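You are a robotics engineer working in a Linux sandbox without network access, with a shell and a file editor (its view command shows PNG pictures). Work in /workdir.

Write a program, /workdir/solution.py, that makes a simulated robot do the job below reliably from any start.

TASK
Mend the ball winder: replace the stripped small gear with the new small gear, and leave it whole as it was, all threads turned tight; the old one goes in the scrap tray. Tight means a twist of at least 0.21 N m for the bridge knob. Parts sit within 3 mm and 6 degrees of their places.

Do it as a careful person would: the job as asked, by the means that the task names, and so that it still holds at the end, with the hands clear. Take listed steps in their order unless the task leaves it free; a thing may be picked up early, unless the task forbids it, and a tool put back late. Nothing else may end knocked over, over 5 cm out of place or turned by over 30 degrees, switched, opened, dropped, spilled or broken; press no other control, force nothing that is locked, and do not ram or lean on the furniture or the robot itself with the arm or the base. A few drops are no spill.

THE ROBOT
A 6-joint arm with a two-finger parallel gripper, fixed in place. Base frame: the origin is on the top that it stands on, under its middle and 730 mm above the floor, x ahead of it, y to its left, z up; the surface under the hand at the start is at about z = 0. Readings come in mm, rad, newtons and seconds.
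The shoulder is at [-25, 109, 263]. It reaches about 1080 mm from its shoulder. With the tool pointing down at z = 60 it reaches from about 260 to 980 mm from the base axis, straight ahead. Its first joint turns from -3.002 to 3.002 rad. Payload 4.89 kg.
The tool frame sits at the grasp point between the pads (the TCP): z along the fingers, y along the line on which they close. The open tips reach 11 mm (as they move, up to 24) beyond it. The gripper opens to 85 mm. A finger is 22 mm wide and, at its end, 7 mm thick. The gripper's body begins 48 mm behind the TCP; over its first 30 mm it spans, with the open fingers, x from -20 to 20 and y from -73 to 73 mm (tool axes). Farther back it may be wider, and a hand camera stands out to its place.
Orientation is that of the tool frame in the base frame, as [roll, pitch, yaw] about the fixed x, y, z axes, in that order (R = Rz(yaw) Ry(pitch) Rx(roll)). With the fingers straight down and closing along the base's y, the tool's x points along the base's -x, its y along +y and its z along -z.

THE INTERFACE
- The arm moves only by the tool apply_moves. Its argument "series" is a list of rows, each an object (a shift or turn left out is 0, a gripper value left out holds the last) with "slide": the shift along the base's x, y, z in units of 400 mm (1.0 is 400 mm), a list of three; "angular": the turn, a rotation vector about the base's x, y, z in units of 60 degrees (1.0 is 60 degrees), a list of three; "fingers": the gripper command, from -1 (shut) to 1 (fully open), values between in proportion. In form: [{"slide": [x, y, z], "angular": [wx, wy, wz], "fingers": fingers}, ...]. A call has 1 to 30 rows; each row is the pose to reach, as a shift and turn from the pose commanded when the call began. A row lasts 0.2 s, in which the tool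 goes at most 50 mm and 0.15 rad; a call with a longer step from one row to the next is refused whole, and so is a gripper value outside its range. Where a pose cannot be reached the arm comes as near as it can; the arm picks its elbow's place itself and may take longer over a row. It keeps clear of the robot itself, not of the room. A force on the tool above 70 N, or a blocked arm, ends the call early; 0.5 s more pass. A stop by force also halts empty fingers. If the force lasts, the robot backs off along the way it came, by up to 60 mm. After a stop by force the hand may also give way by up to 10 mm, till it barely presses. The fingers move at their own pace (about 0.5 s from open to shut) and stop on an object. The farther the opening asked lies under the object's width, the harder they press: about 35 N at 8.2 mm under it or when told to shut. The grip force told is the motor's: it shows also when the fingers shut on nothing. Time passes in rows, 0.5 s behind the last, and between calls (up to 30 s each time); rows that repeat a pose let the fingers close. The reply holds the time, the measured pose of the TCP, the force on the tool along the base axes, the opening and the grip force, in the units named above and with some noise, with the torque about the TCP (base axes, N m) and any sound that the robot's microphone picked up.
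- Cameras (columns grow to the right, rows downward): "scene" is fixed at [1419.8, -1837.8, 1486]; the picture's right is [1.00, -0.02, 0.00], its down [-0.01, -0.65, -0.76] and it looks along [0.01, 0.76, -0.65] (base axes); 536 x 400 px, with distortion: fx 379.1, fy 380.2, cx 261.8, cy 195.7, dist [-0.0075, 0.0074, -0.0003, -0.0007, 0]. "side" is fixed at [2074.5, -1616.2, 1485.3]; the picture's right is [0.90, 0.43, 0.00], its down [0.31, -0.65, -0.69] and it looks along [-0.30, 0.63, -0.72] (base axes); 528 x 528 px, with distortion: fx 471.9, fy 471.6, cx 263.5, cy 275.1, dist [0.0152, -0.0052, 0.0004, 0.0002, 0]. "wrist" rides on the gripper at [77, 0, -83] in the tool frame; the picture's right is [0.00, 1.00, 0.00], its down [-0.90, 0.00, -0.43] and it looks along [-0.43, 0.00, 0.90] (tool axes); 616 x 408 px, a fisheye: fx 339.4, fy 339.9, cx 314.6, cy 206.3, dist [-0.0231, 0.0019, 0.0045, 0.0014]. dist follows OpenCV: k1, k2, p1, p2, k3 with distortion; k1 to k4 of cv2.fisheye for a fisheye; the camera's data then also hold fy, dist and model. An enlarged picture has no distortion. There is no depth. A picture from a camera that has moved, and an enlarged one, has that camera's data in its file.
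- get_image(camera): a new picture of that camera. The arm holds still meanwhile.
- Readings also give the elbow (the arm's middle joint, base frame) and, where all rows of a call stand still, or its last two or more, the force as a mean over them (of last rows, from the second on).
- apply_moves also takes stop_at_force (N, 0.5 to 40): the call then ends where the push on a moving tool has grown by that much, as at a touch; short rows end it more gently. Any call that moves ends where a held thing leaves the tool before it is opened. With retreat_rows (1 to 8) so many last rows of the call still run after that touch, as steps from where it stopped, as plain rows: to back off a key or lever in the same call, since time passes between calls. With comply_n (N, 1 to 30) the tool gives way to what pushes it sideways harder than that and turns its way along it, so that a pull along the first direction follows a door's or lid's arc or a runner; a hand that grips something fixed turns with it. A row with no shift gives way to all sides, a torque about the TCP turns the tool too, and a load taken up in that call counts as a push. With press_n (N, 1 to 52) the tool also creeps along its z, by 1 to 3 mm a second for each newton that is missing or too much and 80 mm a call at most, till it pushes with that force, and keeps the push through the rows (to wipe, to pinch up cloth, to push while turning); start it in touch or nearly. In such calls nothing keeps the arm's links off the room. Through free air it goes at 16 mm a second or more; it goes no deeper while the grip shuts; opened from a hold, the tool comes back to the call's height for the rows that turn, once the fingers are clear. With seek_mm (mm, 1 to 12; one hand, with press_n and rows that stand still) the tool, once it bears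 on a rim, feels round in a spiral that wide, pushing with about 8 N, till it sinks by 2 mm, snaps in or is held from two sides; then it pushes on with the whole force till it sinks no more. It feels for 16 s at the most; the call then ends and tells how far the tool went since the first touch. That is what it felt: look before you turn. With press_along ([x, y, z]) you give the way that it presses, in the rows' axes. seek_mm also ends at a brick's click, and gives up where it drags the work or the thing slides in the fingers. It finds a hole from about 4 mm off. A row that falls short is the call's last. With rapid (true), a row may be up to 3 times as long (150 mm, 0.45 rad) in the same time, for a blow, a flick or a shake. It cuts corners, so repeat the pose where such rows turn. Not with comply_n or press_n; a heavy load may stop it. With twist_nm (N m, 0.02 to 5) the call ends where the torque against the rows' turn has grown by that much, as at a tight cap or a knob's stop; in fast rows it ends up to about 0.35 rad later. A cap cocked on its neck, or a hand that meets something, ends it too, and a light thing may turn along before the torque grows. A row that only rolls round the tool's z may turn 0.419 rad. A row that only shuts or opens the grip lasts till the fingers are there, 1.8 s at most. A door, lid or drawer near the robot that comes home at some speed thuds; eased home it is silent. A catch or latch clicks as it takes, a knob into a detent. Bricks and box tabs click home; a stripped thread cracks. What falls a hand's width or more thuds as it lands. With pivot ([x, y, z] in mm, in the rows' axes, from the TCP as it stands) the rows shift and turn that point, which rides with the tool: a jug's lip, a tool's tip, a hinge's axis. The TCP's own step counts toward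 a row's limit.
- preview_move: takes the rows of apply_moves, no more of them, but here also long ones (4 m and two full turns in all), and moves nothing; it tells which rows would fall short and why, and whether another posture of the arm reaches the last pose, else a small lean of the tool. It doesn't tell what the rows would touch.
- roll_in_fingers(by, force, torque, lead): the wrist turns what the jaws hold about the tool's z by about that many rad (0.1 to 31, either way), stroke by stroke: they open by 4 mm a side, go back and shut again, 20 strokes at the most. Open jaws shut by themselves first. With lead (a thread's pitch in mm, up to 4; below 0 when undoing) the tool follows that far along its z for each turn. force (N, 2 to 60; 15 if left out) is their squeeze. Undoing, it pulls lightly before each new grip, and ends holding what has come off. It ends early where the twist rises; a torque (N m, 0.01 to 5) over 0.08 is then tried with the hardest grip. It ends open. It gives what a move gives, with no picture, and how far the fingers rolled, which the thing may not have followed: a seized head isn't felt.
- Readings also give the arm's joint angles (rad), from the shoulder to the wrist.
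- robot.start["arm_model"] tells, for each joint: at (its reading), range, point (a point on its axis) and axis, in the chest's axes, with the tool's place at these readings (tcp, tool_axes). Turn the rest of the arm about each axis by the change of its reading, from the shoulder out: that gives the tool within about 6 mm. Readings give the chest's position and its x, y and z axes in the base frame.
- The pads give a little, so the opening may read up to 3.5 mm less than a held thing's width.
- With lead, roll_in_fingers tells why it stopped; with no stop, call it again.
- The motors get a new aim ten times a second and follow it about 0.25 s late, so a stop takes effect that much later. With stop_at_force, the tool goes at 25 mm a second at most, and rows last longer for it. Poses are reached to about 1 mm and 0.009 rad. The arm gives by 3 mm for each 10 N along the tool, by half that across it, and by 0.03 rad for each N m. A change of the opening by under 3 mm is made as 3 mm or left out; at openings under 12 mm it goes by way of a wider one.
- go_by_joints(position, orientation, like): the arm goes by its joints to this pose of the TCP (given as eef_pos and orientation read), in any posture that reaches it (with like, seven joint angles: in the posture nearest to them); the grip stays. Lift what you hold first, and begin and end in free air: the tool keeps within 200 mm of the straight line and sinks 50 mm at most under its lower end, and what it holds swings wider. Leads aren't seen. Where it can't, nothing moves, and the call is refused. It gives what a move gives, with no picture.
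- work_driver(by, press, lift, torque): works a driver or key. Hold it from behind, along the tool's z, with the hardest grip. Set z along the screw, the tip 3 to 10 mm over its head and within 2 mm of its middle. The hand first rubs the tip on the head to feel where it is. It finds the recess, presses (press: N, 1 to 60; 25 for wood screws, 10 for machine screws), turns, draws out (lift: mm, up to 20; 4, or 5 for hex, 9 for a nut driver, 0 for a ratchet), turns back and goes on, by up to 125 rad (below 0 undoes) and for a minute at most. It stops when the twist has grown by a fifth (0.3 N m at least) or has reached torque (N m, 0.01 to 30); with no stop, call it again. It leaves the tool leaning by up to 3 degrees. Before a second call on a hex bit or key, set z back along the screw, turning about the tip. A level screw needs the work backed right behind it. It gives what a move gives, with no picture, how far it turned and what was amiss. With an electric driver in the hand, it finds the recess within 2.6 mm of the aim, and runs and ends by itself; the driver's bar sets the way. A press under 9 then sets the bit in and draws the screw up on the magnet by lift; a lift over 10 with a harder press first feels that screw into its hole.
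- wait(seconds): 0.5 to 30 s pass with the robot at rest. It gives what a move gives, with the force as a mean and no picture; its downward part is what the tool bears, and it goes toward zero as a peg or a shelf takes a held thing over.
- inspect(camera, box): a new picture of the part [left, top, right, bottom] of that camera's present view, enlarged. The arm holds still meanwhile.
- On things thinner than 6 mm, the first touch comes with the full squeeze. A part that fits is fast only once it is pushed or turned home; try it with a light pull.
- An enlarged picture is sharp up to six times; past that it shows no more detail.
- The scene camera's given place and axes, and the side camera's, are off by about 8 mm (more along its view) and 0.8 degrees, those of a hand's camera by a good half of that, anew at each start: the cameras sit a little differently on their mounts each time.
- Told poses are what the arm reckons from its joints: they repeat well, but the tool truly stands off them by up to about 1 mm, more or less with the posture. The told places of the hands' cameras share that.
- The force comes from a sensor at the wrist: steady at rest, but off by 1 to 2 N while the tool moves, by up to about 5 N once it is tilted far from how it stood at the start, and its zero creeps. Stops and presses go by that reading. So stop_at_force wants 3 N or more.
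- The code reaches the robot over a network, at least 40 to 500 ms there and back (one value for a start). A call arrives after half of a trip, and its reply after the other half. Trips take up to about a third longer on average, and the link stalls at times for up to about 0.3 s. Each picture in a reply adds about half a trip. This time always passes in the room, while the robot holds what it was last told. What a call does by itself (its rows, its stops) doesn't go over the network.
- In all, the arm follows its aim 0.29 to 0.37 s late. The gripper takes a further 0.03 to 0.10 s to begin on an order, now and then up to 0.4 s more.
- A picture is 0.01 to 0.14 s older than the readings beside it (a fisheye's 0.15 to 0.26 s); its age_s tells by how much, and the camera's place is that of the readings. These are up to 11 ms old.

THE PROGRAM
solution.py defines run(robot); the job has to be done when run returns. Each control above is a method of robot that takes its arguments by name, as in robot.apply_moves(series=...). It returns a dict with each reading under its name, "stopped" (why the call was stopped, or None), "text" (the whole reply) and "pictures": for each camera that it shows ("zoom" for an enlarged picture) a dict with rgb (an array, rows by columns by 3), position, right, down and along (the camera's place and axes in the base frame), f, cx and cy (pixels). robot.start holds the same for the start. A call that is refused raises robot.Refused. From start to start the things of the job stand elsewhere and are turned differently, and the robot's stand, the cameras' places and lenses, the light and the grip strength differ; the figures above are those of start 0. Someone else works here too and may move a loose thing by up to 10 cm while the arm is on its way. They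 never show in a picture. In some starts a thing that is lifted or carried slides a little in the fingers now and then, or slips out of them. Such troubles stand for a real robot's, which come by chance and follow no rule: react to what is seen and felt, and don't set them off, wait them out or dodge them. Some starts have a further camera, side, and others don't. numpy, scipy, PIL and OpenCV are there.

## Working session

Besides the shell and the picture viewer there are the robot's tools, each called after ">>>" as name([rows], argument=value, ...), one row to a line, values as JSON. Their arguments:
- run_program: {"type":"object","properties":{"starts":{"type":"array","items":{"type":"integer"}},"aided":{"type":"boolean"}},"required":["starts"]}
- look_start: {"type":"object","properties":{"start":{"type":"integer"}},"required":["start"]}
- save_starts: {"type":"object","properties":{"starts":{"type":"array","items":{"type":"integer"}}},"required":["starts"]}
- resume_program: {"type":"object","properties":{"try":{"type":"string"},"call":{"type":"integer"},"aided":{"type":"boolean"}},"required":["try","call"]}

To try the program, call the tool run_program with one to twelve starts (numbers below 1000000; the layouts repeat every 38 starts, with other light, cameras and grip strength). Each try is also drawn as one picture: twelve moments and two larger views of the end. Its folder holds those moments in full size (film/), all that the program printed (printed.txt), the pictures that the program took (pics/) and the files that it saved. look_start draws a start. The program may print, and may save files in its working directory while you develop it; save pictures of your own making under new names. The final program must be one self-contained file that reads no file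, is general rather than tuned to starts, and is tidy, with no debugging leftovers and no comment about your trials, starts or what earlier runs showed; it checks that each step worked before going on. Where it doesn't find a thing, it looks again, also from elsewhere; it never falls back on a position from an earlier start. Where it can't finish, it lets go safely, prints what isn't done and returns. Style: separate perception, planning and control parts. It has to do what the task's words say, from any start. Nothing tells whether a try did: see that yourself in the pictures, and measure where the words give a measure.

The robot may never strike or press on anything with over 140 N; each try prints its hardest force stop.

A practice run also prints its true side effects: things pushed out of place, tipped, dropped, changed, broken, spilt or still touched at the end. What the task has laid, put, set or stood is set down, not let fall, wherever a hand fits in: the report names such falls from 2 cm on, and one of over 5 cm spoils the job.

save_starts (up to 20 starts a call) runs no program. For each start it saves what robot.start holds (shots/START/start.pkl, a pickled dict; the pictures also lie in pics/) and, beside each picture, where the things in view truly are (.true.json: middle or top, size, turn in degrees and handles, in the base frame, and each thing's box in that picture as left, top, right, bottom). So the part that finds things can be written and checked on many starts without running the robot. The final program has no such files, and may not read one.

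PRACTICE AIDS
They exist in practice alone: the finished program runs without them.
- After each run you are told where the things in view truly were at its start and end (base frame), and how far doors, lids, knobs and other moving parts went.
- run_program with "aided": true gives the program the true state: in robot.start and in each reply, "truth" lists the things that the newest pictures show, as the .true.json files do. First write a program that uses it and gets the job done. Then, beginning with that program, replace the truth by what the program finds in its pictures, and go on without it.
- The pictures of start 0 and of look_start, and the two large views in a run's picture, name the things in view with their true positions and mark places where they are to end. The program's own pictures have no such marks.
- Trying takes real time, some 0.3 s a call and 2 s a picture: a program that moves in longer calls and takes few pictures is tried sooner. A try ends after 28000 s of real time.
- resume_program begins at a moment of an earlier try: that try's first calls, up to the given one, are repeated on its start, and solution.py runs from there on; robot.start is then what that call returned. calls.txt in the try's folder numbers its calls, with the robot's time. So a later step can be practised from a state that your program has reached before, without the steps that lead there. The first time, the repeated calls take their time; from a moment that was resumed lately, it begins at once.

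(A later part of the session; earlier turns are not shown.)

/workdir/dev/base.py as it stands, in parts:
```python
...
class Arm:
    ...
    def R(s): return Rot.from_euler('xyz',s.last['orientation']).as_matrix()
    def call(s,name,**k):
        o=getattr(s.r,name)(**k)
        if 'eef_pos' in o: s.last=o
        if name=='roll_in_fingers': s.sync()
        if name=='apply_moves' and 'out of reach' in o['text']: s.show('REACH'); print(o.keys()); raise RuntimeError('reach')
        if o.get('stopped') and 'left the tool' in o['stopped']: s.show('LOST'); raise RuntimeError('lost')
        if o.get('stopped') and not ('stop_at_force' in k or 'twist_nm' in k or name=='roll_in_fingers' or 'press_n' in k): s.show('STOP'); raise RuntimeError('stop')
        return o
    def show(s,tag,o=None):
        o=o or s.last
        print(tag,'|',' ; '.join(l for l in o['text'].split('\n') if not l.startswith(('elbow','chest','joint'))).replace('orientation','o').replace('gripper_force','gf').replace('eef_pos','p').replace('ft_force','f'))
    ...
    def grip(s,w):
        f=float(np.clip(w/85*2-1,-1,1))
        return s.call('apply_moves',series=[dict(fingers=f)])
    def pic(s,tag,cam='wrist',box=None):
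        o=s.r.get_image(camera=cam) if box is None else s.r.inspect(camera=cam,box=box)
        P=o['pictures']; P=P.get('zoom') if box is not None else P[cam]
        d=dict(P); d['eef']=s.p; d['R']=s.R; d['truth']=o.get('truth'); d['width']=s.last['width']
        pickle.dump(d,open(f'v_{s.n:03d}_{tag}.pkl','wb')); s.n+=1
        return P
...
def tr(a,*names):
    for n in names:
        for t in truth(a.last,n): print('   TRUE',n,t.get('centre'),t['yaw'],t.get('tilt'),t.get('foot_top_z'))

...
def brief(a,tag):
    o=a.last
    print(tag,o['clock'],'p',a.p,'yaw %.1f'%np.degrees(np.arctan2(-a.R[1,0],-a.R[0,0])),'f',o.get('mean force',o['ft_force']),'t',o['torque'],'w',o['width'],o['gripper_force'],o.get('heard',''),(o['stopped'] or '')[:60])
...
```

```bash
cd /workdir && ls && ls dev runs && cat dev/base.py && cat dev/e1.py && cat dev/mont.py
```

```text
dev
pics
runs
shots
solution.py
start0
dev:
base.py
e1.py
mont.py

runs:
003_start0
004_start0
005_start0
006_start0
007_start0
008_start0
009_start0
010_start0
011_start8
012_start8
013_start8
014_start8
015_start8
016_start8
import numpy as np, cv2, pickle
from scipy.spatial.transform import Rotation as Rot
DOWN=np.diag([-1.,1.,-1.])
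def Rz(a): return Rot.from_euler('z',a).as_matrix()
def Ry(a): return Rot.from_euler('y',a).as_matrix()
def Rx(a): return Rot.from_euler('x',a).as_matrix()
class Arm:
    def __init__(s,robot):
        s.r=robot; s.last=robot.start; s.n=0; s.sync()
    def sync(s): s.cp=s.p; s.cR=s.R
    @property
    def p(s): return np.array(s.last['eef_pos'],float)
    @property
    def R(s): return Rot.from_euler('xyz',s.last['orientation']).as_matrix()
    def call(s,name,**k):
        o=getattr(s.r,name)(**k)
        if 'eef_pos' in o: s.last=o
        if name=='roll_in_fingers': s.sync()
        if name=='apply_moves' and 'out of reach' in o['text']: s.show('REACH'); print(o.keys()); raise RuntimeError('reach')
        if o.get('stopped') and 'left the tool' in o['stopped']: s.show('LOST'); raise RuntimeError('lost')
        if o.get('stopped') and not ('stop_at_force' in k or 'twist_nm' in k or name=='roll_in_fingers' or 'press_n' in k): s.show('STOP'); raise RuntimeError('stop')
        return o
    def show(s,tag,o=None):
        o=o or s.last
        print(tag,'|',' ; '.join(l for l in o['text'].split('\n') if not l.startswith(('elbow','chest','joint'))).replace('orientation','o').replace('gripper_force','gf').replace('eef_pos','p').replace('ft_force','f'))
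    def move(s,p,R=None,step=40.,astep=0.14,fingers=None,hold=0,**k):
        p=np.array(p,float); R=s.cR if R is None else R
        while True:
            d=p-s.cp
            w=Rot.from_matrix(R@s.cR.T).as_rotvec()
            n=int(max(1,np.ceil(max(np.linalg.norm(d)/step,np.linalg.norm(w)/astep))))
            m=min(n,30-hold)
            rows=[dict(slide=list(d*i/n/400),angular=list(w*i/n/(np.pi/3))) for i in range(1,m+1)]
            rows+= [dict(rows[-1]) for _ in range(hold)]
            if fingers is not None:
                for r in rows: r['fingers']=fingers/85*2-1
            o=s.call('apply_moves',series=rows,**k)
            if o['stopped']:
                t=np.clip((s.p-s.cp)@d/max(d@d,1e-9),0,1); s.cp=s.cp+t*d
                t=np.clip(Rot.from_matrix(s.R@s.cR.T).as_rotvec()@w/max(w@w,1e-9),0,1); s.cR=Rot.from_rotvec(w*t).as_matrix()@s.cR
            elif 'comply_n' in k or 'press_n' in k: s.sync()
            else: s.cp=s.cp+d*m/n; s.cR=Rot.from_rotvec(w*m/n).as_matrix()@s.cR
            if m==n or o['stopped']: return o
    def grip(s,w):
        f=float(np.clip(w/85*2-1,-1,1))
        return s.call('apply_moves',series=[dict(fingers=f)])
    def pic(s,tag,cam='wrist',box=None):
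        o=s.r.get_image(camera=cam) if box is None else s.r.inspect(camera=cam,box=box)
        P=o['pictures']; P=P.get('zoom') if box is not None else P[cam]
        d=dict(P); d['eef']=s.p; d['R']=s.R; d['truth']=o.get('truth'); d['width']=s.last['width']
        pickle.dump(d,open(f'v_{s.n:03d}_{tag}.pkl','wb')); s.n+=1
        return P
def truth(o,name):
    return [t for t in (o.get('truth') or []) if t['name']==name]
def proj_fish(P,X):
    d=np.array(X)-P['position']; c=np.array([d@P['right'],d@P['down'],d@P['along']])
    r=np.hypot(c[0],c[1]); th=np.arctan2(r,c[2]); return np.array([P['cx'],P['cy']])+P['f']*th*c[:2]/r
def proj_pin(P,X):
    d=np.array(X)-P['position']; c=np.array([d@P['right'],d@P['down'],d@P['along']])
    return np.array([P['cx'],P['cy']])+P['f']*c[:2]/c[2]
def reach(w): return 11+np.sqrt(57.5**2-(37-(85.4-w)/2)**2)-44
def zoom_at(a,tag,X,half=70):
    R=a.R; P=dict(position=a.p+R@[77,0,-83],right=R@[0,1,0],down=R@[-.9032,0,-.4292],along=R@[-.4292,0,.9032],f=339.4,cx=314.6,cy=206.3)
    q=proj_fish(P,X); q=np.clip(q,[half,half],[616-half,408-half])
    return a.pic(tag,box=[int(q[0]-half),int(q[1]-half),int(q[0]+half),int(q[1]+half)])
SIDE=dict(position=np.array([2074.5, -1616.2, 1485.3]),right=np.array([0.9033, 0.4291, 0.0]),down=np.array([0.3086, -0.6497, -0.6947]),along=np.array([-0.2981, 0.6275, -0.7193]),f=471.9,cx=263.5,cy=275.1)
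def side_at(a,tag,X,half=35):
    q=proj_pin(SIDE,X)
    return a.pic(tag,cam='side',box=[int(q[0]-half),int(q[1]-half),int(q[0]+half),int(q[1]+half)])
def tr(a,*names):
    for n in names:
        for t in truth(a.last,n): print('   TRUE',n,t.get('centre'),t['yaw'],t.get('tilt'),t.get('foot_top_z'))

TH=np.radians(55); TILT=Ry(TH)@DOWN
def tilt_tcp(x,y,zc,w,R=TILT): return np.array([x,y,zc])+11*R[:,0]-reach(w)*R[:,2]
V=lambda *a: np.array(a,float)
UP=V(0,0,1)

def yawR(deg): return Rz(np.radians(deg))@DOWN
def brief(a,tag):
    o=a.last
    print(tag,o['clock'],'p',a.p,'yaw %.1f'%np.degrees(np.arctan2(-a.R[1,0],-a.R[0,0])),'f',o.get('mean force',o['ft_force']),'t',o['torque'],'w',o['width'],o['gripper_force'],o.get('heard',''),(o['stopped'] or '')[:60])
def unscrew(a,x,y):
    z=96.
    a.move([x,y,150],yawR(25),fingers=38); a.move([x,y,z],step=15,hold=1)
    for i in range(45):
        a.grip(0); 
        if i<3: brief(a,'grip')
        z+=1.25*130/360
        a.move([x,y,z+1.0],yawR(155),astep=0.14 if 0 else 0.149,hold=2); brief(a,f'turn{i}')
        if i>=8:
            a.move([x,y,z+2.5],hold=2); brief(a,'  pull')
            if a.last['mean force'][2]>-3: break
            a.move([x,y,z])
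        a.grip(38); a.move([x,y,z],yawR(25),astep=0.149)
    return z

def rows_call(a,poses,**k):
    rows=[]
    for p,R,w in poses:
        r=dict(slide=list((p-a.cp)/400),angular=list(R/(np.pi/3)*UP))
        if w is not None: r['fingers']=w/85*2-1
        rows.append(r)
    o=a.call('apply_moves',series=rows,**k)
    if o['stopped']: a.sync()
    else: a.cp=poses[-1][0]; a.cR=Rz(poses[-1][1])@a.cR
    return o
def stroke_off(a,x,y,z,sweep=np.radians(130)):
    n=int(np.ceil(sweep/0.41)); P=V(x,y,z); L=[]
    dz=1.25*sweep/2/np.pi
    L+=[(P,0,None),(P,0,38)]
    L+=[(P,-sweep*i/n,None) for i in range(1,n+1)]+[(P,-sweep,None),(P,-sweep,0),(P+UP*(dz+.5),-sweep,None)]
    L+=[(P+UP*(dz+.5),-sweep*i/n,None) for i in range(n-1,-1,-1)]
    L+=[(P+UP*(dz+3.5),0,None)]*2
    rows_call(a,L); return z+dz
def setdown(a,x,y,z,R=None):
    a.move([x,y,a.cp[2]],R,step=30); a.move([x,y,z+7],step=30); a.move([x,y,z-6],step=2,stop_at_force=4); brief(a,'set')
def stroke_on(a,x,y,z,sweep=np.radians(130),slow=False,first=False):
    n=int(np.ceil(sweep/0.41)); P=V(x,y,z); L=[]
    dz=1.25*sweep/2/np.pi
    L+=[(P,0,None),(P,0,38)]
    L+=[(P,sweep*i/n,None) for i in range(1,n+1)]+[(P,sweep,None),(P,sweep,0),(P-UP*(dz+1),sweep,None)]
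    if slow:
        rows_call(a,L); a.move(a.cp,yawR(25),astep=0.08,twist_nm=0.12); return z-dz
    L+=[(P-UP*(dz+1),sweep*i/n,None) for i in range(n-1,-1,-1)]
    L+=[(P-UP*(dz+1),0,None)]*2
    rows_call(a,L); return z-dz
def run(robot):
    a=Arm(robot); brief(a,'start'); a.cR=TILT
    g=tilt_tcp(264,430,48.5,20)
    for ph in (0,-15,-30,-45,-60):
        R=Rz(np.radians(ph))@TILT; q=tilt_tcp(369,770,27.5,20,R)
        w=Rot.from_matrix(R@a.cR.T).as_rotvec()/(np.pi/3)
        o=robot.preview_move(series=[dict(slide=list((q*[1,1,0]+UP*a.cp[2]-a.cp)/400),angular=list(w)),dict(slide=list((q-a.cp)/400),angular=list(w))]); print(ph,{k:v for k,v in o.items() if k!='truth'})
    R=Rz(np.radians(-45))@TILT; q=tilt_tcp(369,770,27.5,20,R)
    a.move(q*[1,1,0]+UP*a.cp[2],R,step=30); a.move(q+60*UP,step=30,hold=1); a.pic('tray'); setdown(a,*q); a.grip(40); a.move(a.cp+V(30,0,50),step=15,hold=1); a.pic('tray'); tr(a,'stripped small gear','scrap tray')
    q=tilt_tcp(423,334,23.5,20)
    a.move(a.cp+130*UP); a.move(q+V(40,0,190),TILT); a.move(q+V(40,0,50),hold=1); zoom_at(a,'new',[424,334,30],80)
    a.move(q,step=15,hold=1); a.grip(0); brief(a,'new'); a.move(q+175*UP,step=20); a.move(g+V(25,0,160),step=25,hold=1); a.pic('new'); zoom_at(a,'new',[290,430,210],110)
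    a.move(g+146*UP,hold=1); a.move(g+115*UP,step=3,stop_at_force=14); brief(a,'in')
    a.move(g+25*UP,step=10); a.move(g-5*UP,step=2,stop_at_force=8); brief(a,'seat'); a.grip(40); a.move(g+V(50,0,40),step=15,hold=1); zoom_at(a,'new',[265,430,50],80); tr(a,'new small gear','wooden gear')
    a.move(g+V(80,0,160)); a.move([330,700,230],DOWN); a.move([290,870,130],fingers=60,hold=1); a.pic('bridge')
    a.move([290,870,30.5],step=20,hold=1); a.grip(0); a.move([290,870,205],step=20); a.move([265,505,205],yawR(-90),step=25,hold=1); a.pic('bridge'); tr(a,'gear bridge')
    a.move([265,505,180],step=4,stop_at_force=8); brief(a,'b1'); a.move([265,505,110],step=10,hold=1); a.pic('bridge');  zoom_at(a,'hub',[265,525,95],70)
    a.move([265,505,72],step=2,stop_at_force=14); brief(a,'b2'); a.grip(60); a.move([265,505,220],hold=1); a.pic('bridge'); tr(a,'gear bridge')
    a.move([430,480,220],yawR(90),fingers=40); a.move([430,480,39.5],step=25,hold=1); a.grip(0); a.move([430,480,130],step=20); a.move([265,610,130],yawR(25),step=25,hold=1)
    zoom_at(a,'knob',[265,610,105],90)
    a.move([265,610,112]); a.move([265,610,95],step=1.5,stop_at_force=5); brief(a,'stud'); tr(a,'bridge knob')
    a.move(a.cp-UP,hold=2); brief(a,'push')
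    z=a.p[2]
    a.move(a.cp,yawR(-105),astep=0.149,hold=2); brief(a,'first')
    a.move(a.p+3*UP,hold=2); brief(a,'pull'); a.move(a.cp-4*UP,hold=2); brief(a,'push')
    z=a.p[2]; a.grip(38); a.move(a.cp,yawR(25),astep=0.149)
    for i in range(22):
        z=stroke_on(a,265,610,z,slow=i>=12); brief(a,f's{i} z={z:.1f}')
        if a.last['stopped']: break
    zoom_at(a,'knob',[265,610,80],90); tr(a,'bridge knob')
    for i in range(14):
        a.move(a.cp,Rz(-0.04)@a.cR,hold=2); brief(a,'tight')
    zoom_at(a,'knob',[265,610,80],90); tr(a,'bridge knob','ball winder base')
import sys
from PIL import Image, ImageDraw
import glob
def mont(fs,out,cols=3,w=616):
    ims=[Image.open(f).convert('RGB') for f in fs]
    ims=[im.resize((w,int(im.height*w/im.width))) for im in ims]
    rows=[ims[i:i+cols] for i in range(0,len(ims),cols)]
    H=sum(max(i.height for i in r) for r in rows)
    W=Image.new('RGB',(w*min(cols,len(ims)),H)); y=0;k=0
    d=ImageDraw.Draw(W)
    for r in rows:
        for j,im in enumerate(r):
            W.paste(im,(j*w,y)); d.text((j*w+3,y+3),'/'.join(fs[k].split('/')[-3::2]),fill=(255,255,0)); k+=1
        y+=max(i.height for i in r)
    W.save(out)
if __name__=='__main__':
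    cols=int(sys.argv[1]); w=int(sys.argv[2]); mont(sys.argv[3:],'/tmp/m.png',cols,w)
```

```bash
cd /workdir && ls runs/016_start8 runs/016_start8/pics && ls shots/0 shots/0/pics && cat shots/0/pics/*wrist*.json | head -150
```

```text
runs/016_start8:
calls.txt
film
film.png
pics
printed.txt
solution.py
v_000_tray.pkl
v_001_tray.pkl
v_002_new.pkl
v_003_new.pkl
v_004_new.pkl
v_005_new.pkl
v_006_bridge.pkl
v_007_bridge.pkl
v_008_bridge.pkl
v_009_hub.pkl
v_010_bridge.pkl
v_011_knob.pkl
v_012_knob.pkl
v_013_knob.pkl

runs/016_start8/pics:
252_wrist.json
252_wrist.png
258_wrist.json
258_wrist.png
262_zoom.json
262_zoom.png
268_wrist.json
268_wrist.png
269_zoom.json
269_zoom.png
276_zoom.json
276_zoom.png
281_wrist.json
281_wrist.png
286_wrist.json
286_wrist.png
289_wrist.json
289_wrist.png
290_zoom.json
290_zoom.png
294_wrist.json
294_wrist.png
301_zoom.json
301_zoom.png
333_zoom.json
333_zoom.png
349_zoom.json
349_zoom.png
shots/0:
pics
start.pkl

shots/0/pics:
000_scene.json
000_scene.png
000_scene.true.json
000_side.json
000_side.png
000_side.true.json
000_wrist.json
000_wrist.png
000_wrist.true.json
{"position": [323.4, 434.8, 434.2], "right": [0.0043, 1.0, -0.001], "down": [0.9032, -0.0035, 0.4292], "along": [0.4292, -0.0027, -0.9032], "f": 339.4, "cx": 314.6, "cy": 206.3, "fy": 339.9, "dist": [-0.0231, 0.0019, 0.0045, 0.0014], "model": "fisheye", "age_s": 0.184}{"time_s": 0.0, "things": [{"name": "wooden gear", "centre": [265.0, 525.0, 58.0], "size": [135.0, 135.0, 47.0], "yaw": 90.0, "tilt": 0, "foot_top_z": [34.0, 81.0], "box": [331, -51, 460, 74]}, {"name": "new small gear", "centre": [453.0, 254.0, 27.0], "size": [53.0, 53.0, 36.0], "yaw": -142.0, "tilt": 0, "foot_top_z": [9.0, 45.0], "box": [159, 136, 201, 181]}, {"name": "gear bridge", "centre": [265.0, 486.0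, 61.0], "size": [280.0, 44.0, 10.0], "yaw": 90.0, "tilt": 0, "foot_top_z": [56.0, 66.0], "box": [224, -12, 490, 41]}, {"name": "platter", "centre": [265.0, 430.0, 75.0], "size": [58.0, 58.0, 10.0], "yaw": 90.0, "tilt": 0, "foot_top_z": [70.0, 80.0], "box": [278, -19, 338, 29]}, {"name": "winding cone", "centre": [265.0, 430.0, 122.0], "size": [44.0, 42.0, 84.0], "yaw": 90.0, "tilt": 0, "foot_top_z": [80.0, 164.0], "box": [285, -31, 331, 21]}, {"name": "bridge knob", "centre": [265.0, 362.0, 75.0], "size": [28.0, 28.0, 18.0], "yaw": 90.0, "tilt": 0, "foot_top_z": [66.0, 84.0], "box": [226, -10, 257, 19]}, {"name": "bridge knob", "centre": [265.0, 610.0, 75.0], "size": [28.0, 28.0, 18.0], "yaw": 90.0, "tilt": 0, "foot_top_z": [66.0, 84.0], "box": [458, 1, 490, 33]}, {"name": "winder crank", "centre": [288.0, 525.0, 95.0], "size": [22.0, 67.0, 49.0], "yaw": 90.0, "tilt": 0, "foot_top_z": [70.0, 119.0], "box": [387, -5, 418, 59]}, {"name": "end cap", "centre": [265.0, 430.0, 174.0], "size": [22.0, 22.0, 16.0], "yaw": 90.0, "tilt": 0, "foot_top_z": [166.0, 182.0], "box": [290, -33, 321, -4]}, {"name": "stripped small gear", "centre": [265.0, 430.0, 52.0], "size": [53.0, 53.0, 36.0], "yaw": 90.0, "tilt": 0, "foot_top_z": [34.0, 70.0]}, {"name": "winder scrap", "top": [370.0, 770.0, 13.0], "size": [104.0, 104.0], "yaw": 90.0}, {"name": "ball winder base", "centre": [265.0, 475.0, 93.0], "size": [310.0, 144.0, 167.0], "yaw": 90.0, "tilt": 0, "foot_top_z": [9.0, 176.0], "box": [168, -58, 495, 82]}, {"name": "ball winder kit board", "centre": [310.0, 480.0, 5.0], "size": [880.0, 330.0, 9.0], "yaw": 90.0, "tilt": 0, "foot_top_z": [0.0, 9.0], "box": [10, -24, 649, 185]}, {"name": "ball winder leaflet", "centre": [7.0, 480.0, 213.0], "size": [420.0, 193.0, 265.0], "yaw": 90.0, "tilt":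 0, "foot_top_z": [80.0, 345.0], "box": [121, -150, 584, -67]}]}
```

```bash
cd /workdir && python3 dev/mont.py 4 480 runs/016_start8/pics/*.png && cat runs/016_start8/printed.txt | cut -c1-220
```

```text
start 480.1 p [277.5 430.4 221.8] yaw -0.1 f [0.2, 1.5, -1.0] t [-0.17, 0.1, 0.15] w 22.1 43.2  
0 {'stopped': None, 'text': 'would fall short: row 1, 2 (row 1: joint 3 at its end (1 is at the shoulder); short by 49.0 mm and 0.0 rad; no clear posture reaches the last pose from here; it does with the tool turned by [
-15 {'stopped': None, 'text': 'every row is in reach', 'every row is in reach': '', 'pictures': {}}
-30 {'stopped': None, 'text': 'every row is in reach', 'every row is in reach': '', 'pictures': {}}
-45 {'stopped': None, 'text': 'every row is in reach', 'every row is in reach': '', 'pictures': {}}
-60 {'stopped': None, 'text': 'every row is in reach', 'every row is in reach': '', 'pictures': {}}
set 491.3 p [378.1 760.4  50.1] yaw -44.7 f [-1.0, 2.0, -0.5] t [-0.18, -0.01, 0.06] w 22.1 42.5  stopped in row 7: the force on the tool changed by as much a
   TRUE stripped small gear [370.0, 770.0, 31.0] 45.0 0 [13.0, 49.0]
   TRUE scrap tray [370.0, 770.0, 23.0] 90.0 0 [9.0, 37.0]
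new 505.3 p [436.4 333.6  46.7] yaw 0.3 f [0.11, 1.66, 0.05] t [-0.21, 0.01, 0.23] w 22.1 42.4  
in 515.5 p [277.6 430.1 186.4] yaw 0.2 f [-0.2, 2.1, -1.2] t [-0.24, 0.09, 0.22] w 22.1 42.5  
seat 522.2 p [277.4 429.9  71.9] yaw 0.2 f [0.5, 1.9, 0.6] t [-0.21, 0.03, 0.21] w 22.1 42.8  stopped in row 15: the force on the tool changed by as much 
   TRUE new small gear [265.0, 430.0, 52.0] 14.0 0 [34.0, 70.0]
   TRUE wooden gear [265.0, 525.0, 58.0] 90.0 0 [34.0, 81.0]
   TRUE gear bridge [265.0, 485.0, 189.0] 90.0 0 [184.0, 194.0]
b1 545.9 p [264.3 504.9 179.8] yaw -89.9 f [-0.3, 0.8, -0.3] t [-0.1, -0.07, -0.01] w 44.1 42.4  
b2 552.6 p [264.2 504.7  91.1] yaw -89.9 f [-0.5, 0.7, 0.0] t [-0.05, -0.07, 0.0] w 44.1 42.6  stopped in row 14: the force on the tool changed by as much 
   TRUE gear bridge [265.0, 485.0, 61.0] 90.0 0 [56.0, 66.0]
stud 574.3 p [264.4 609.7 104.2] yaw 25.1 f [0.4, 0.8, 0.6] t [-0.07, 0.04, -0.01] w 26.0 42.9  stopped in row 8: the force on the tool changed by as much a
   TRUE bridge knob [380.0, 230.0, 18.0] 158.0 0 [9.0, 27.0]
   TRUE bridge knob [264.0, 610.0, 83.0] 93.0 0 [74.0, 92.0]
push 575.7 p [264.4 609.7 104.2] yaw 25.1 f [-0.45, -0.03, 2.91] t [-0.06, 0.01, 0.0] w 26.0 43.1  
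first 580.2 p [264.  609.4 103.8] yaw -105.3 f [-3.27, 0.15, 0.82] t [-0.09, -0.02, 0.02] w 26.0 42.6  
pull 581.7 p [264.  609.4 103.8] yaw -105.2 f [0.21, 2.3, -7.4] t [-0.11, -0.01, -0.04] w 26.0 42.7  
push 583.2 p [264.  609.4 103.8] yaw -105.1 f [-0.82, -0.32, 0.25] t [-0.16, -0.06, -0.04] w 26.0 42.7  
s0 z=103.3 593.7 p [263.9 609.7 103.6] yaw 24.9 f [-3.15, -0.04, 2.96] t [-0.09, -0.04, 0.02] w 27.3 42.9  
s1 z=102.9 599.1 p [263.9 609.7 103.2] yaw 24.9 f [-3.02, 0.25, 3.13] t [-0.13, 0.01, 0.01] w 27.5 42.7  
s2 z=102.4 604.5 p [263.7 609.7 102.7] yaw 24.9 f [-3.6, 0.28, 2.83] t [-0.22, 0.06, 0.0] w 27.9 42.9  
s3 z=102.0 610.0 p [263.7 609.7 102.6] yaw 25.3 f [-3.4, 0.54, 2.73] t [-0.16, 0.0, 0.0] w 27.9 42.4  
s4 z=101.5 615.4 p [263.8 609.9 101.8] yaw 24.8 f [-3.21, -0.01, 3.34] t [-0.05, 0.05, -0.01] w 27.5 43.2  
s5 z=101.1 620.8 p [263.8 609.5 100.9] yaw 25.1 f [-3.57, 0.09, 2.89] t [-0.17, -0.1, 0.01] w 27.3 42.8  
s6 z=100.6 626.2 p [263.9 609.5 100.3] yaw 24.9 f [-3.41, 0.43, 2.96] t [-0.13, 0.0, -0.01] w 26.0 42.9  
s7 z=100.2 631.6 p [263.7 609.4 100.3] yaw 24.9 f [-3.26, -0.07, 2.95] t [-0.16, -0.04, 0.02] w 25.6 42.9  
s8 z=99.7 637.0 p [264.1 609.6  99.5] yaw 24.8 f [-3.11, 0.38, 3.29] t [-0.36, -0.06, 0.01] w 26.0 42.6  
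s9 z=99.3 642.5 p [263.7 609.6  98.8] yaw 25.2 f [-3.23, -0.06, 2.76] t [-0.16, -0.05, 0.02] w 26.0 43.1  
s10 z=98.8 647.9 p [263.8 609.6  98.4] yaw 24.8 f [-3.4, -0.27, 3.66] t [-0.04, -0.01, 0.0] w 26.0 42.8  
s11 z=98.4 653.3 p [263.6 609.6  98.3] yaw 25.0 f [-3.19, 0.33, 3.24] t [-0.12, 0.0, 0.02] w 26.9 42.8  
s12 z=97.9 663.8 p [263.9 609.7  97.7] yaw 25.2 f [-2.9, -0.9, 4.5] t [-0.15, 0.14, 0.01] w 26.9 42.4  
s13 z=97.5 674.4 p [263.9 609.7  97.2] yaw 25.3 f [-3.0, 0.3, 3.1] t [-0.04, -0.03, 0.01] w 27.5 42.8  
s14 z=97.0 685.1 p [263.5 609.7  96.5] yaw 25.0 f [-2.4, 0.8, 4.0] t [-0.34, 0.01, 0.02] w 27.5 43.0  
s15 z=96.6 693.8 p [264.3 609.2  96.3] yaw 85.0 f [0.1, 1.3, -0.3] t [-0.13, -0.05, -0.11] w 27.9 43.3  stopped in row 17: the torque grew by the amount asked; the 
   TRUE bridge knob [380.0, 230.0, 18.0] 158.0 0 [9.0, 27.0]
   TRUE bridge knob [265.0, 610.0, 75.0] 84.0 0 [66.0, 84.0]
tight 695.8 p [264.3 609.2  96.3] yaw 83.3 f [-0.02, 0.5, 0.26] t [-0.02, 0.11, 0.03] w 27.9 42.7  
tight 697.2 p [264.3 609.2  96.2] yaw 80.8 f [0.16, 0.96, 0.17] t [-0.2, -0.05, 0.07] w 27.9 43.2  
tight 698.7 p [264.3 609.2  96.2] yaw 78.7 f [-0.02, 0.39, 0.58] t [-0.15, -0.25, 0.16] w 27.9 42.7  
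tight 700.2 p [264.3 609.2  96.1] yaw 76.3 f [0.28, 0.34, 0.51] t [-0.1, -0.08, 0.2] w 27.9 43.1  
tight 701.7 p [264.2 609.2  96. ] yaw 74.3 f [0.18, 0.35, 0.37] t [-0.11, 0.11, 0.12] w 27.9 42.3  
tight 703.2 p [264.3 609.5  95.8] yaw 71.9 f [0.14, 0.75, 0.32] t [-0.07, 0.16, 0.1] w 27.9 42.8  
tight 704.6 p [264.3 609.5  95.7] yaw 69.5 f [0.23, 0.55, 0.2] t [0.03, 0.31, 0.02] w 27.9 42.8  
tight 706.1 p [264.3 609.5  95.7] yaw 67.2 f [0.43, 0.6, 0.54] t [-0.13, -0.22, 0.18] w 27.9 43.2  
tight 707.7 p [264.2 609.3  95.7] yaw 65.1 f [-0.24, 0.31, 0.28] t [0.04, 0.08, 0.16] w 27.9 43.0  
tight 709.2 p [264.3 609.5  95.7] yaw 62.6 f [0.42, 1.02, 0.32] t [-0.01, 0.23, 0.06] w 27.5 42.8  
tight 710.9 p [264.2 609.3  95.7] yaw 60.2 f [-0.24, 0.19, 0.05] t [-0.09, -0.08, 0.14] w 27.5 42.4  
tight 712.3 p [264.3 609.5  95.8] yaw 58.0 f [0.0, 0.87, 0.03] t [-0.17, -0.22, 0.06] w 27.3 43.1  
tight 713.8 p [264.3 609.5  95.7] yaw 55.7 f [-0.01, 0.6, 0.44] t [-0.16, -0.33, -0.04] w 27.3 42.3  
tight 715.2 p [264.3 609.5  95.7] yaw 53.4 f [0.07, 0.8, 0.55] t [-0.16, -0.3, -0.09] w 26.9 42.8  
   TRUE bridge knob [380.0, 230.0, 18.0] 158.0 0 [9.0, 27.0]
   TRUE bridge knob [265.0, 610.0, 75.0] 70.0 0 [66.0, 84.0]
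   TRUE ball winder base [265.0, 475.0, 93.0] 90.0 0 [9.0, 176.0]
```

View /tmp/m.png

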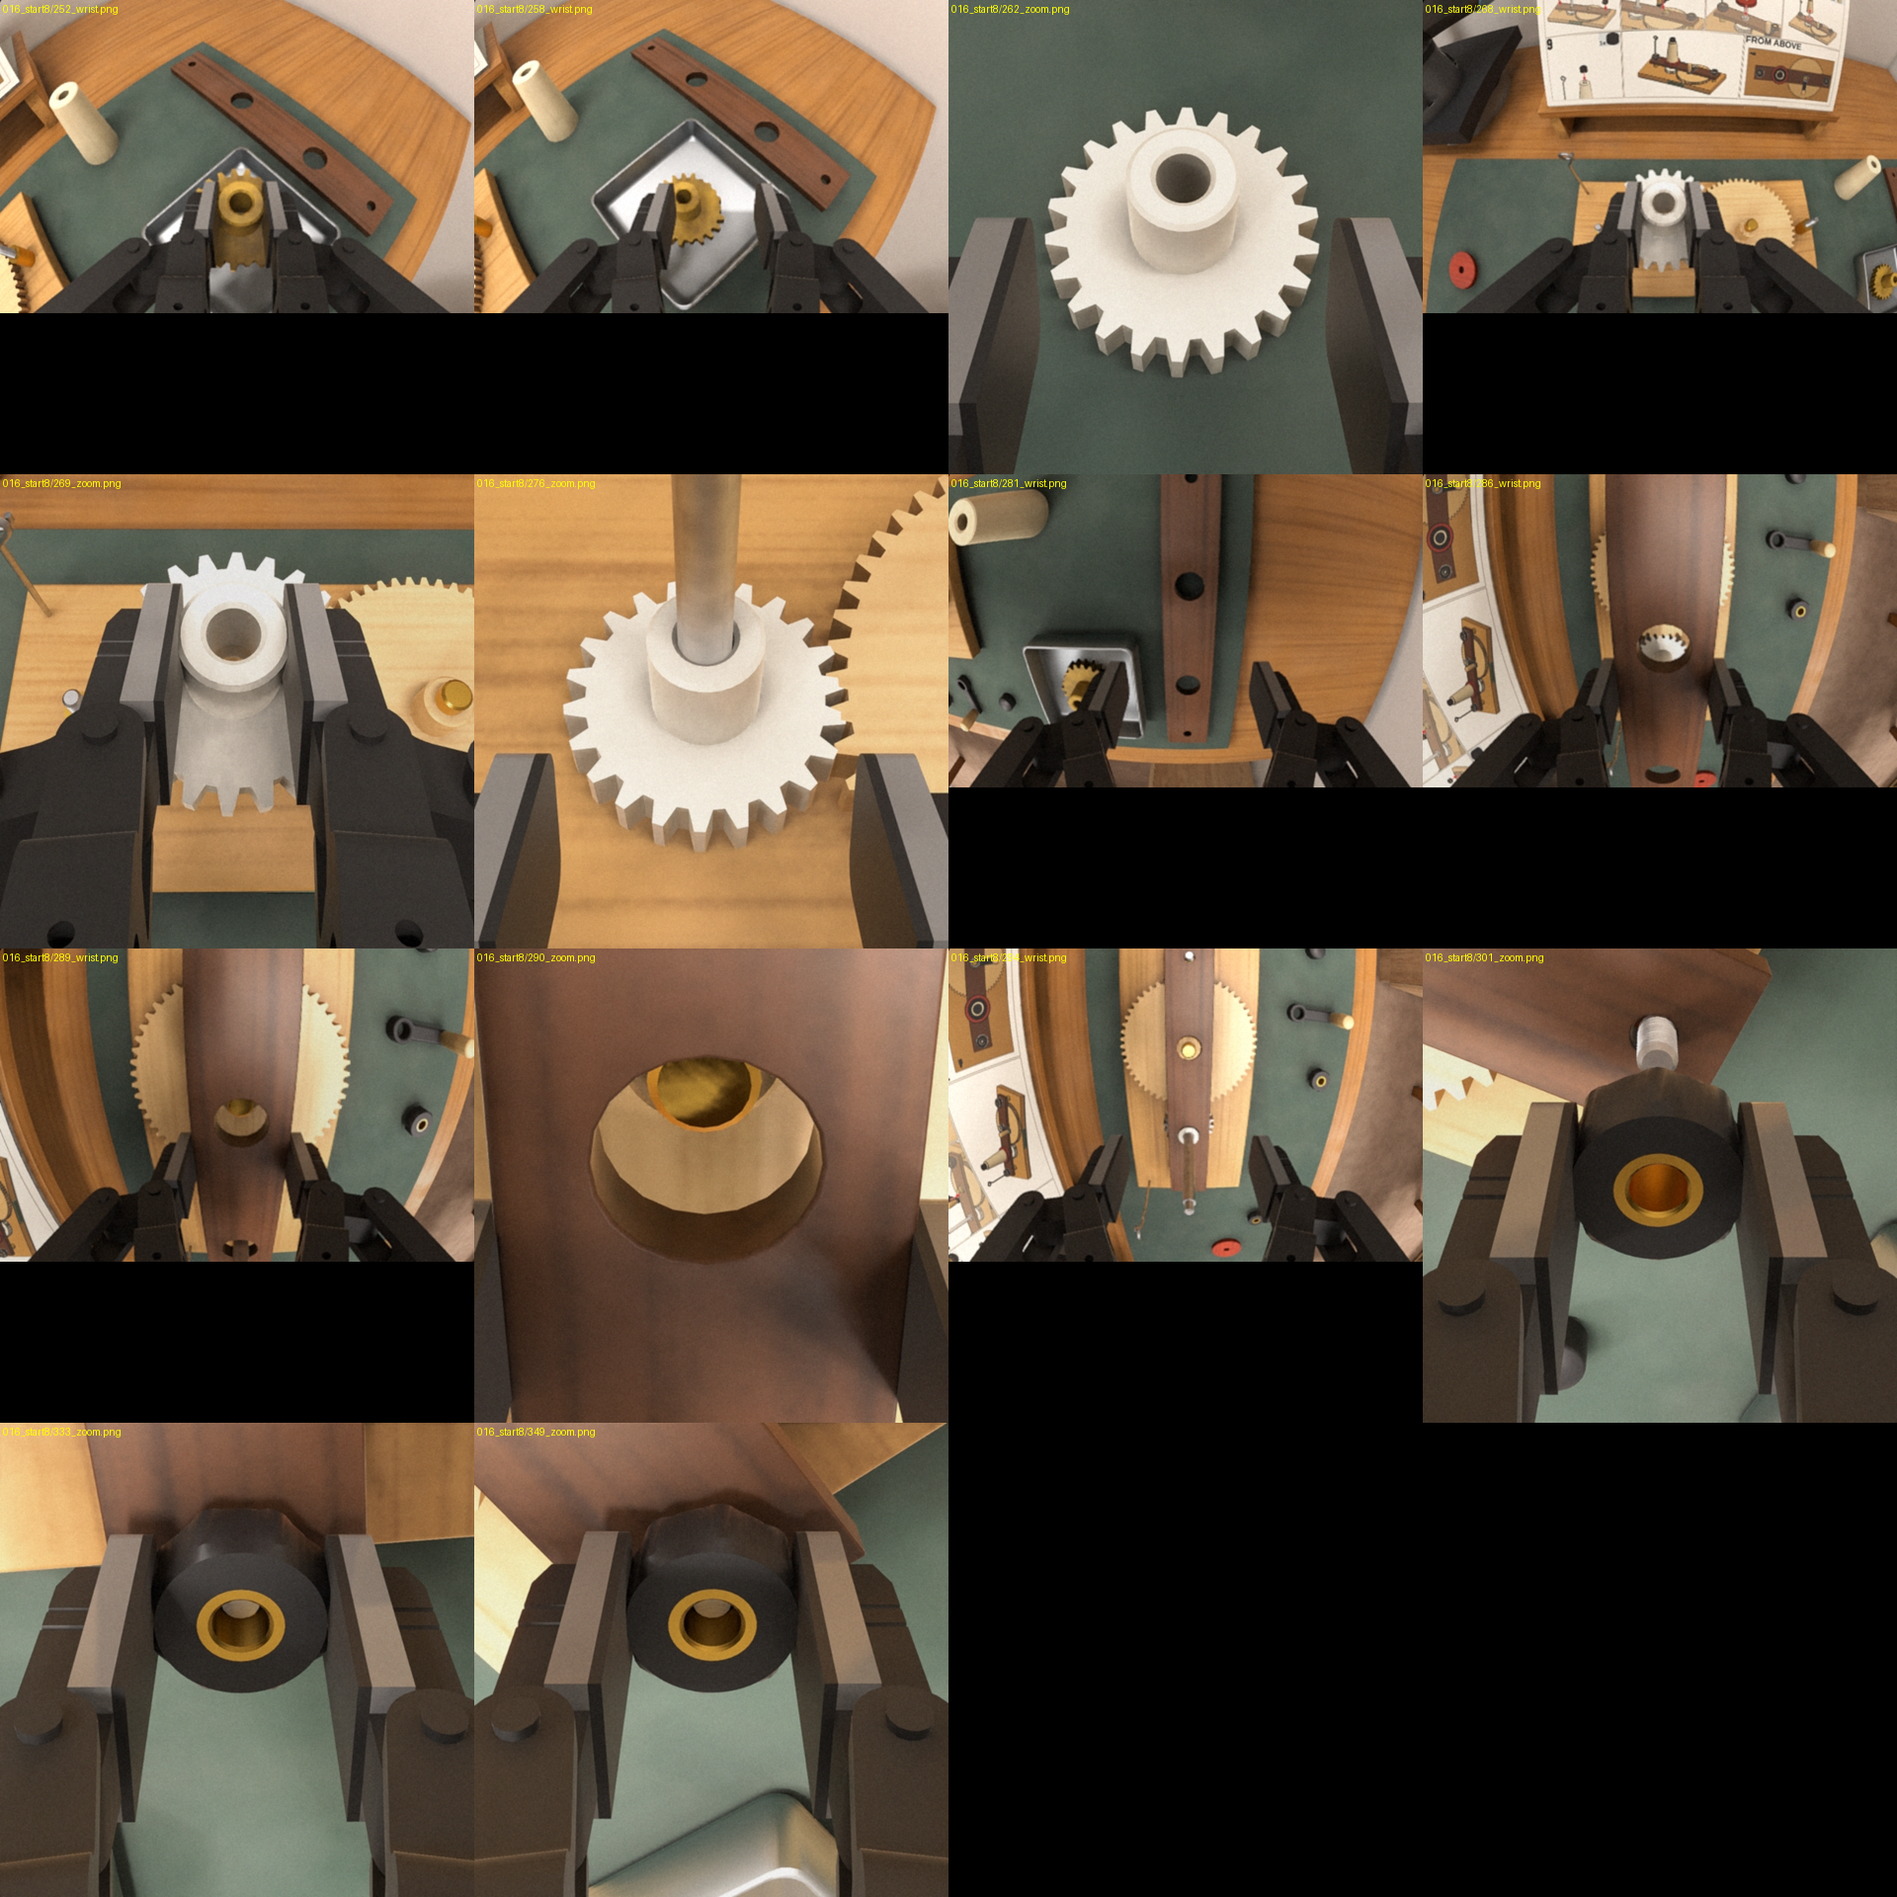

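```bash
cd /workdir && sed -n '325,352p' runs/016_start8/calls.txt | cut -c1-200; tail -60 runs/016_start8/calls.txt | head -5 | cut -c1-200
cat > dev/e1.py <<'EOF'
def yaw(a): return np.degrees(np.arctan2(-a.R[1,0],-a.R[0,0]))
def run(robot):
    a=Arm(robot); brief(a,'start')
    for i in range(2):
        a.call('wait',seconds=1.0); a.show('wait')
    a.grip(38)
    for i in range(3):
        a.call('wait',seconds=1.0); brief(a,'open')
    a.pic('k'); tr(a,'bridge knob')
    o=a.call('roll_in_fingers',by=1.0,force=60,torque=0.3,lead=1.25); a.show('roll')
    a.pic('k'); tr(a,'bridge knob')
    o=a.call('roll_in_fingers',by=1.0,force=60,torque=0.3,lead=1.25); a.show('roll')
    a.pic('k'); tr(a,'bridge knob')
    o=a.call('roll_in_fingers',by=1.0,force=60,torque=0.45,lead=1.25); a.show('roll')
    a.pic('k'); tr(a,'bridge knob')
    o=a.call('roll_in_fingers',by=1.0,force=60,torque=0.7,lead=1.25); a.show('roll')
    a.pic('k'); tr(a,'bridge knob')
    o=a.call('roll_in_fingers',by=1.0,force=60,torque=1.2,lead=1.25); a.show('roll')
    a.pic('k'); tr(a,'bridge knob')
EOF
cat dev/base.py dev/e1.py > solution.py
```

```text
236 543.2 s apply_moves
237 543.5 s get_image
238 545.9 s apply_moves
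239 548.3 s apply_moves
240 548.6 s get_image
```

>>> resume_program(try="016_start8", call=333, aided=true)

```text
refused: call: 1 to 295 in that try
```

```bash
cd /workdir && sed -n '272,296p' runs/016_start8/calls.txt | cut -c1-200
```

```text
272 657.1 s apply_moves
273 663.8 s apply_moves
274 667.7 s apply_moves
275 674.4 s apply_moves
276 678.1 s apply_moves
277 685.1 s apply_moves
278 688.9 s apply_moves
279 693.8 s apply_moves
280 694.2 s inspect
281 695.8 s apply_moves
282 697.2 s apply_moves
283 698.7 s apply_moves
284 700.2 s apply_moves
285 701.7 s apply_moves
286 703.2 s apply_moves
287 704.6 s apply_moves
288 706.1 s apply_moves
289 707.7 s apply_moves
290 709.2 s apply_moves
291 710.9 s apply_moves
292 712.3 s apply_moves
293 713.8 s apply_moves
294 715.2 s apply_moves
295 715.5 s inspect
```

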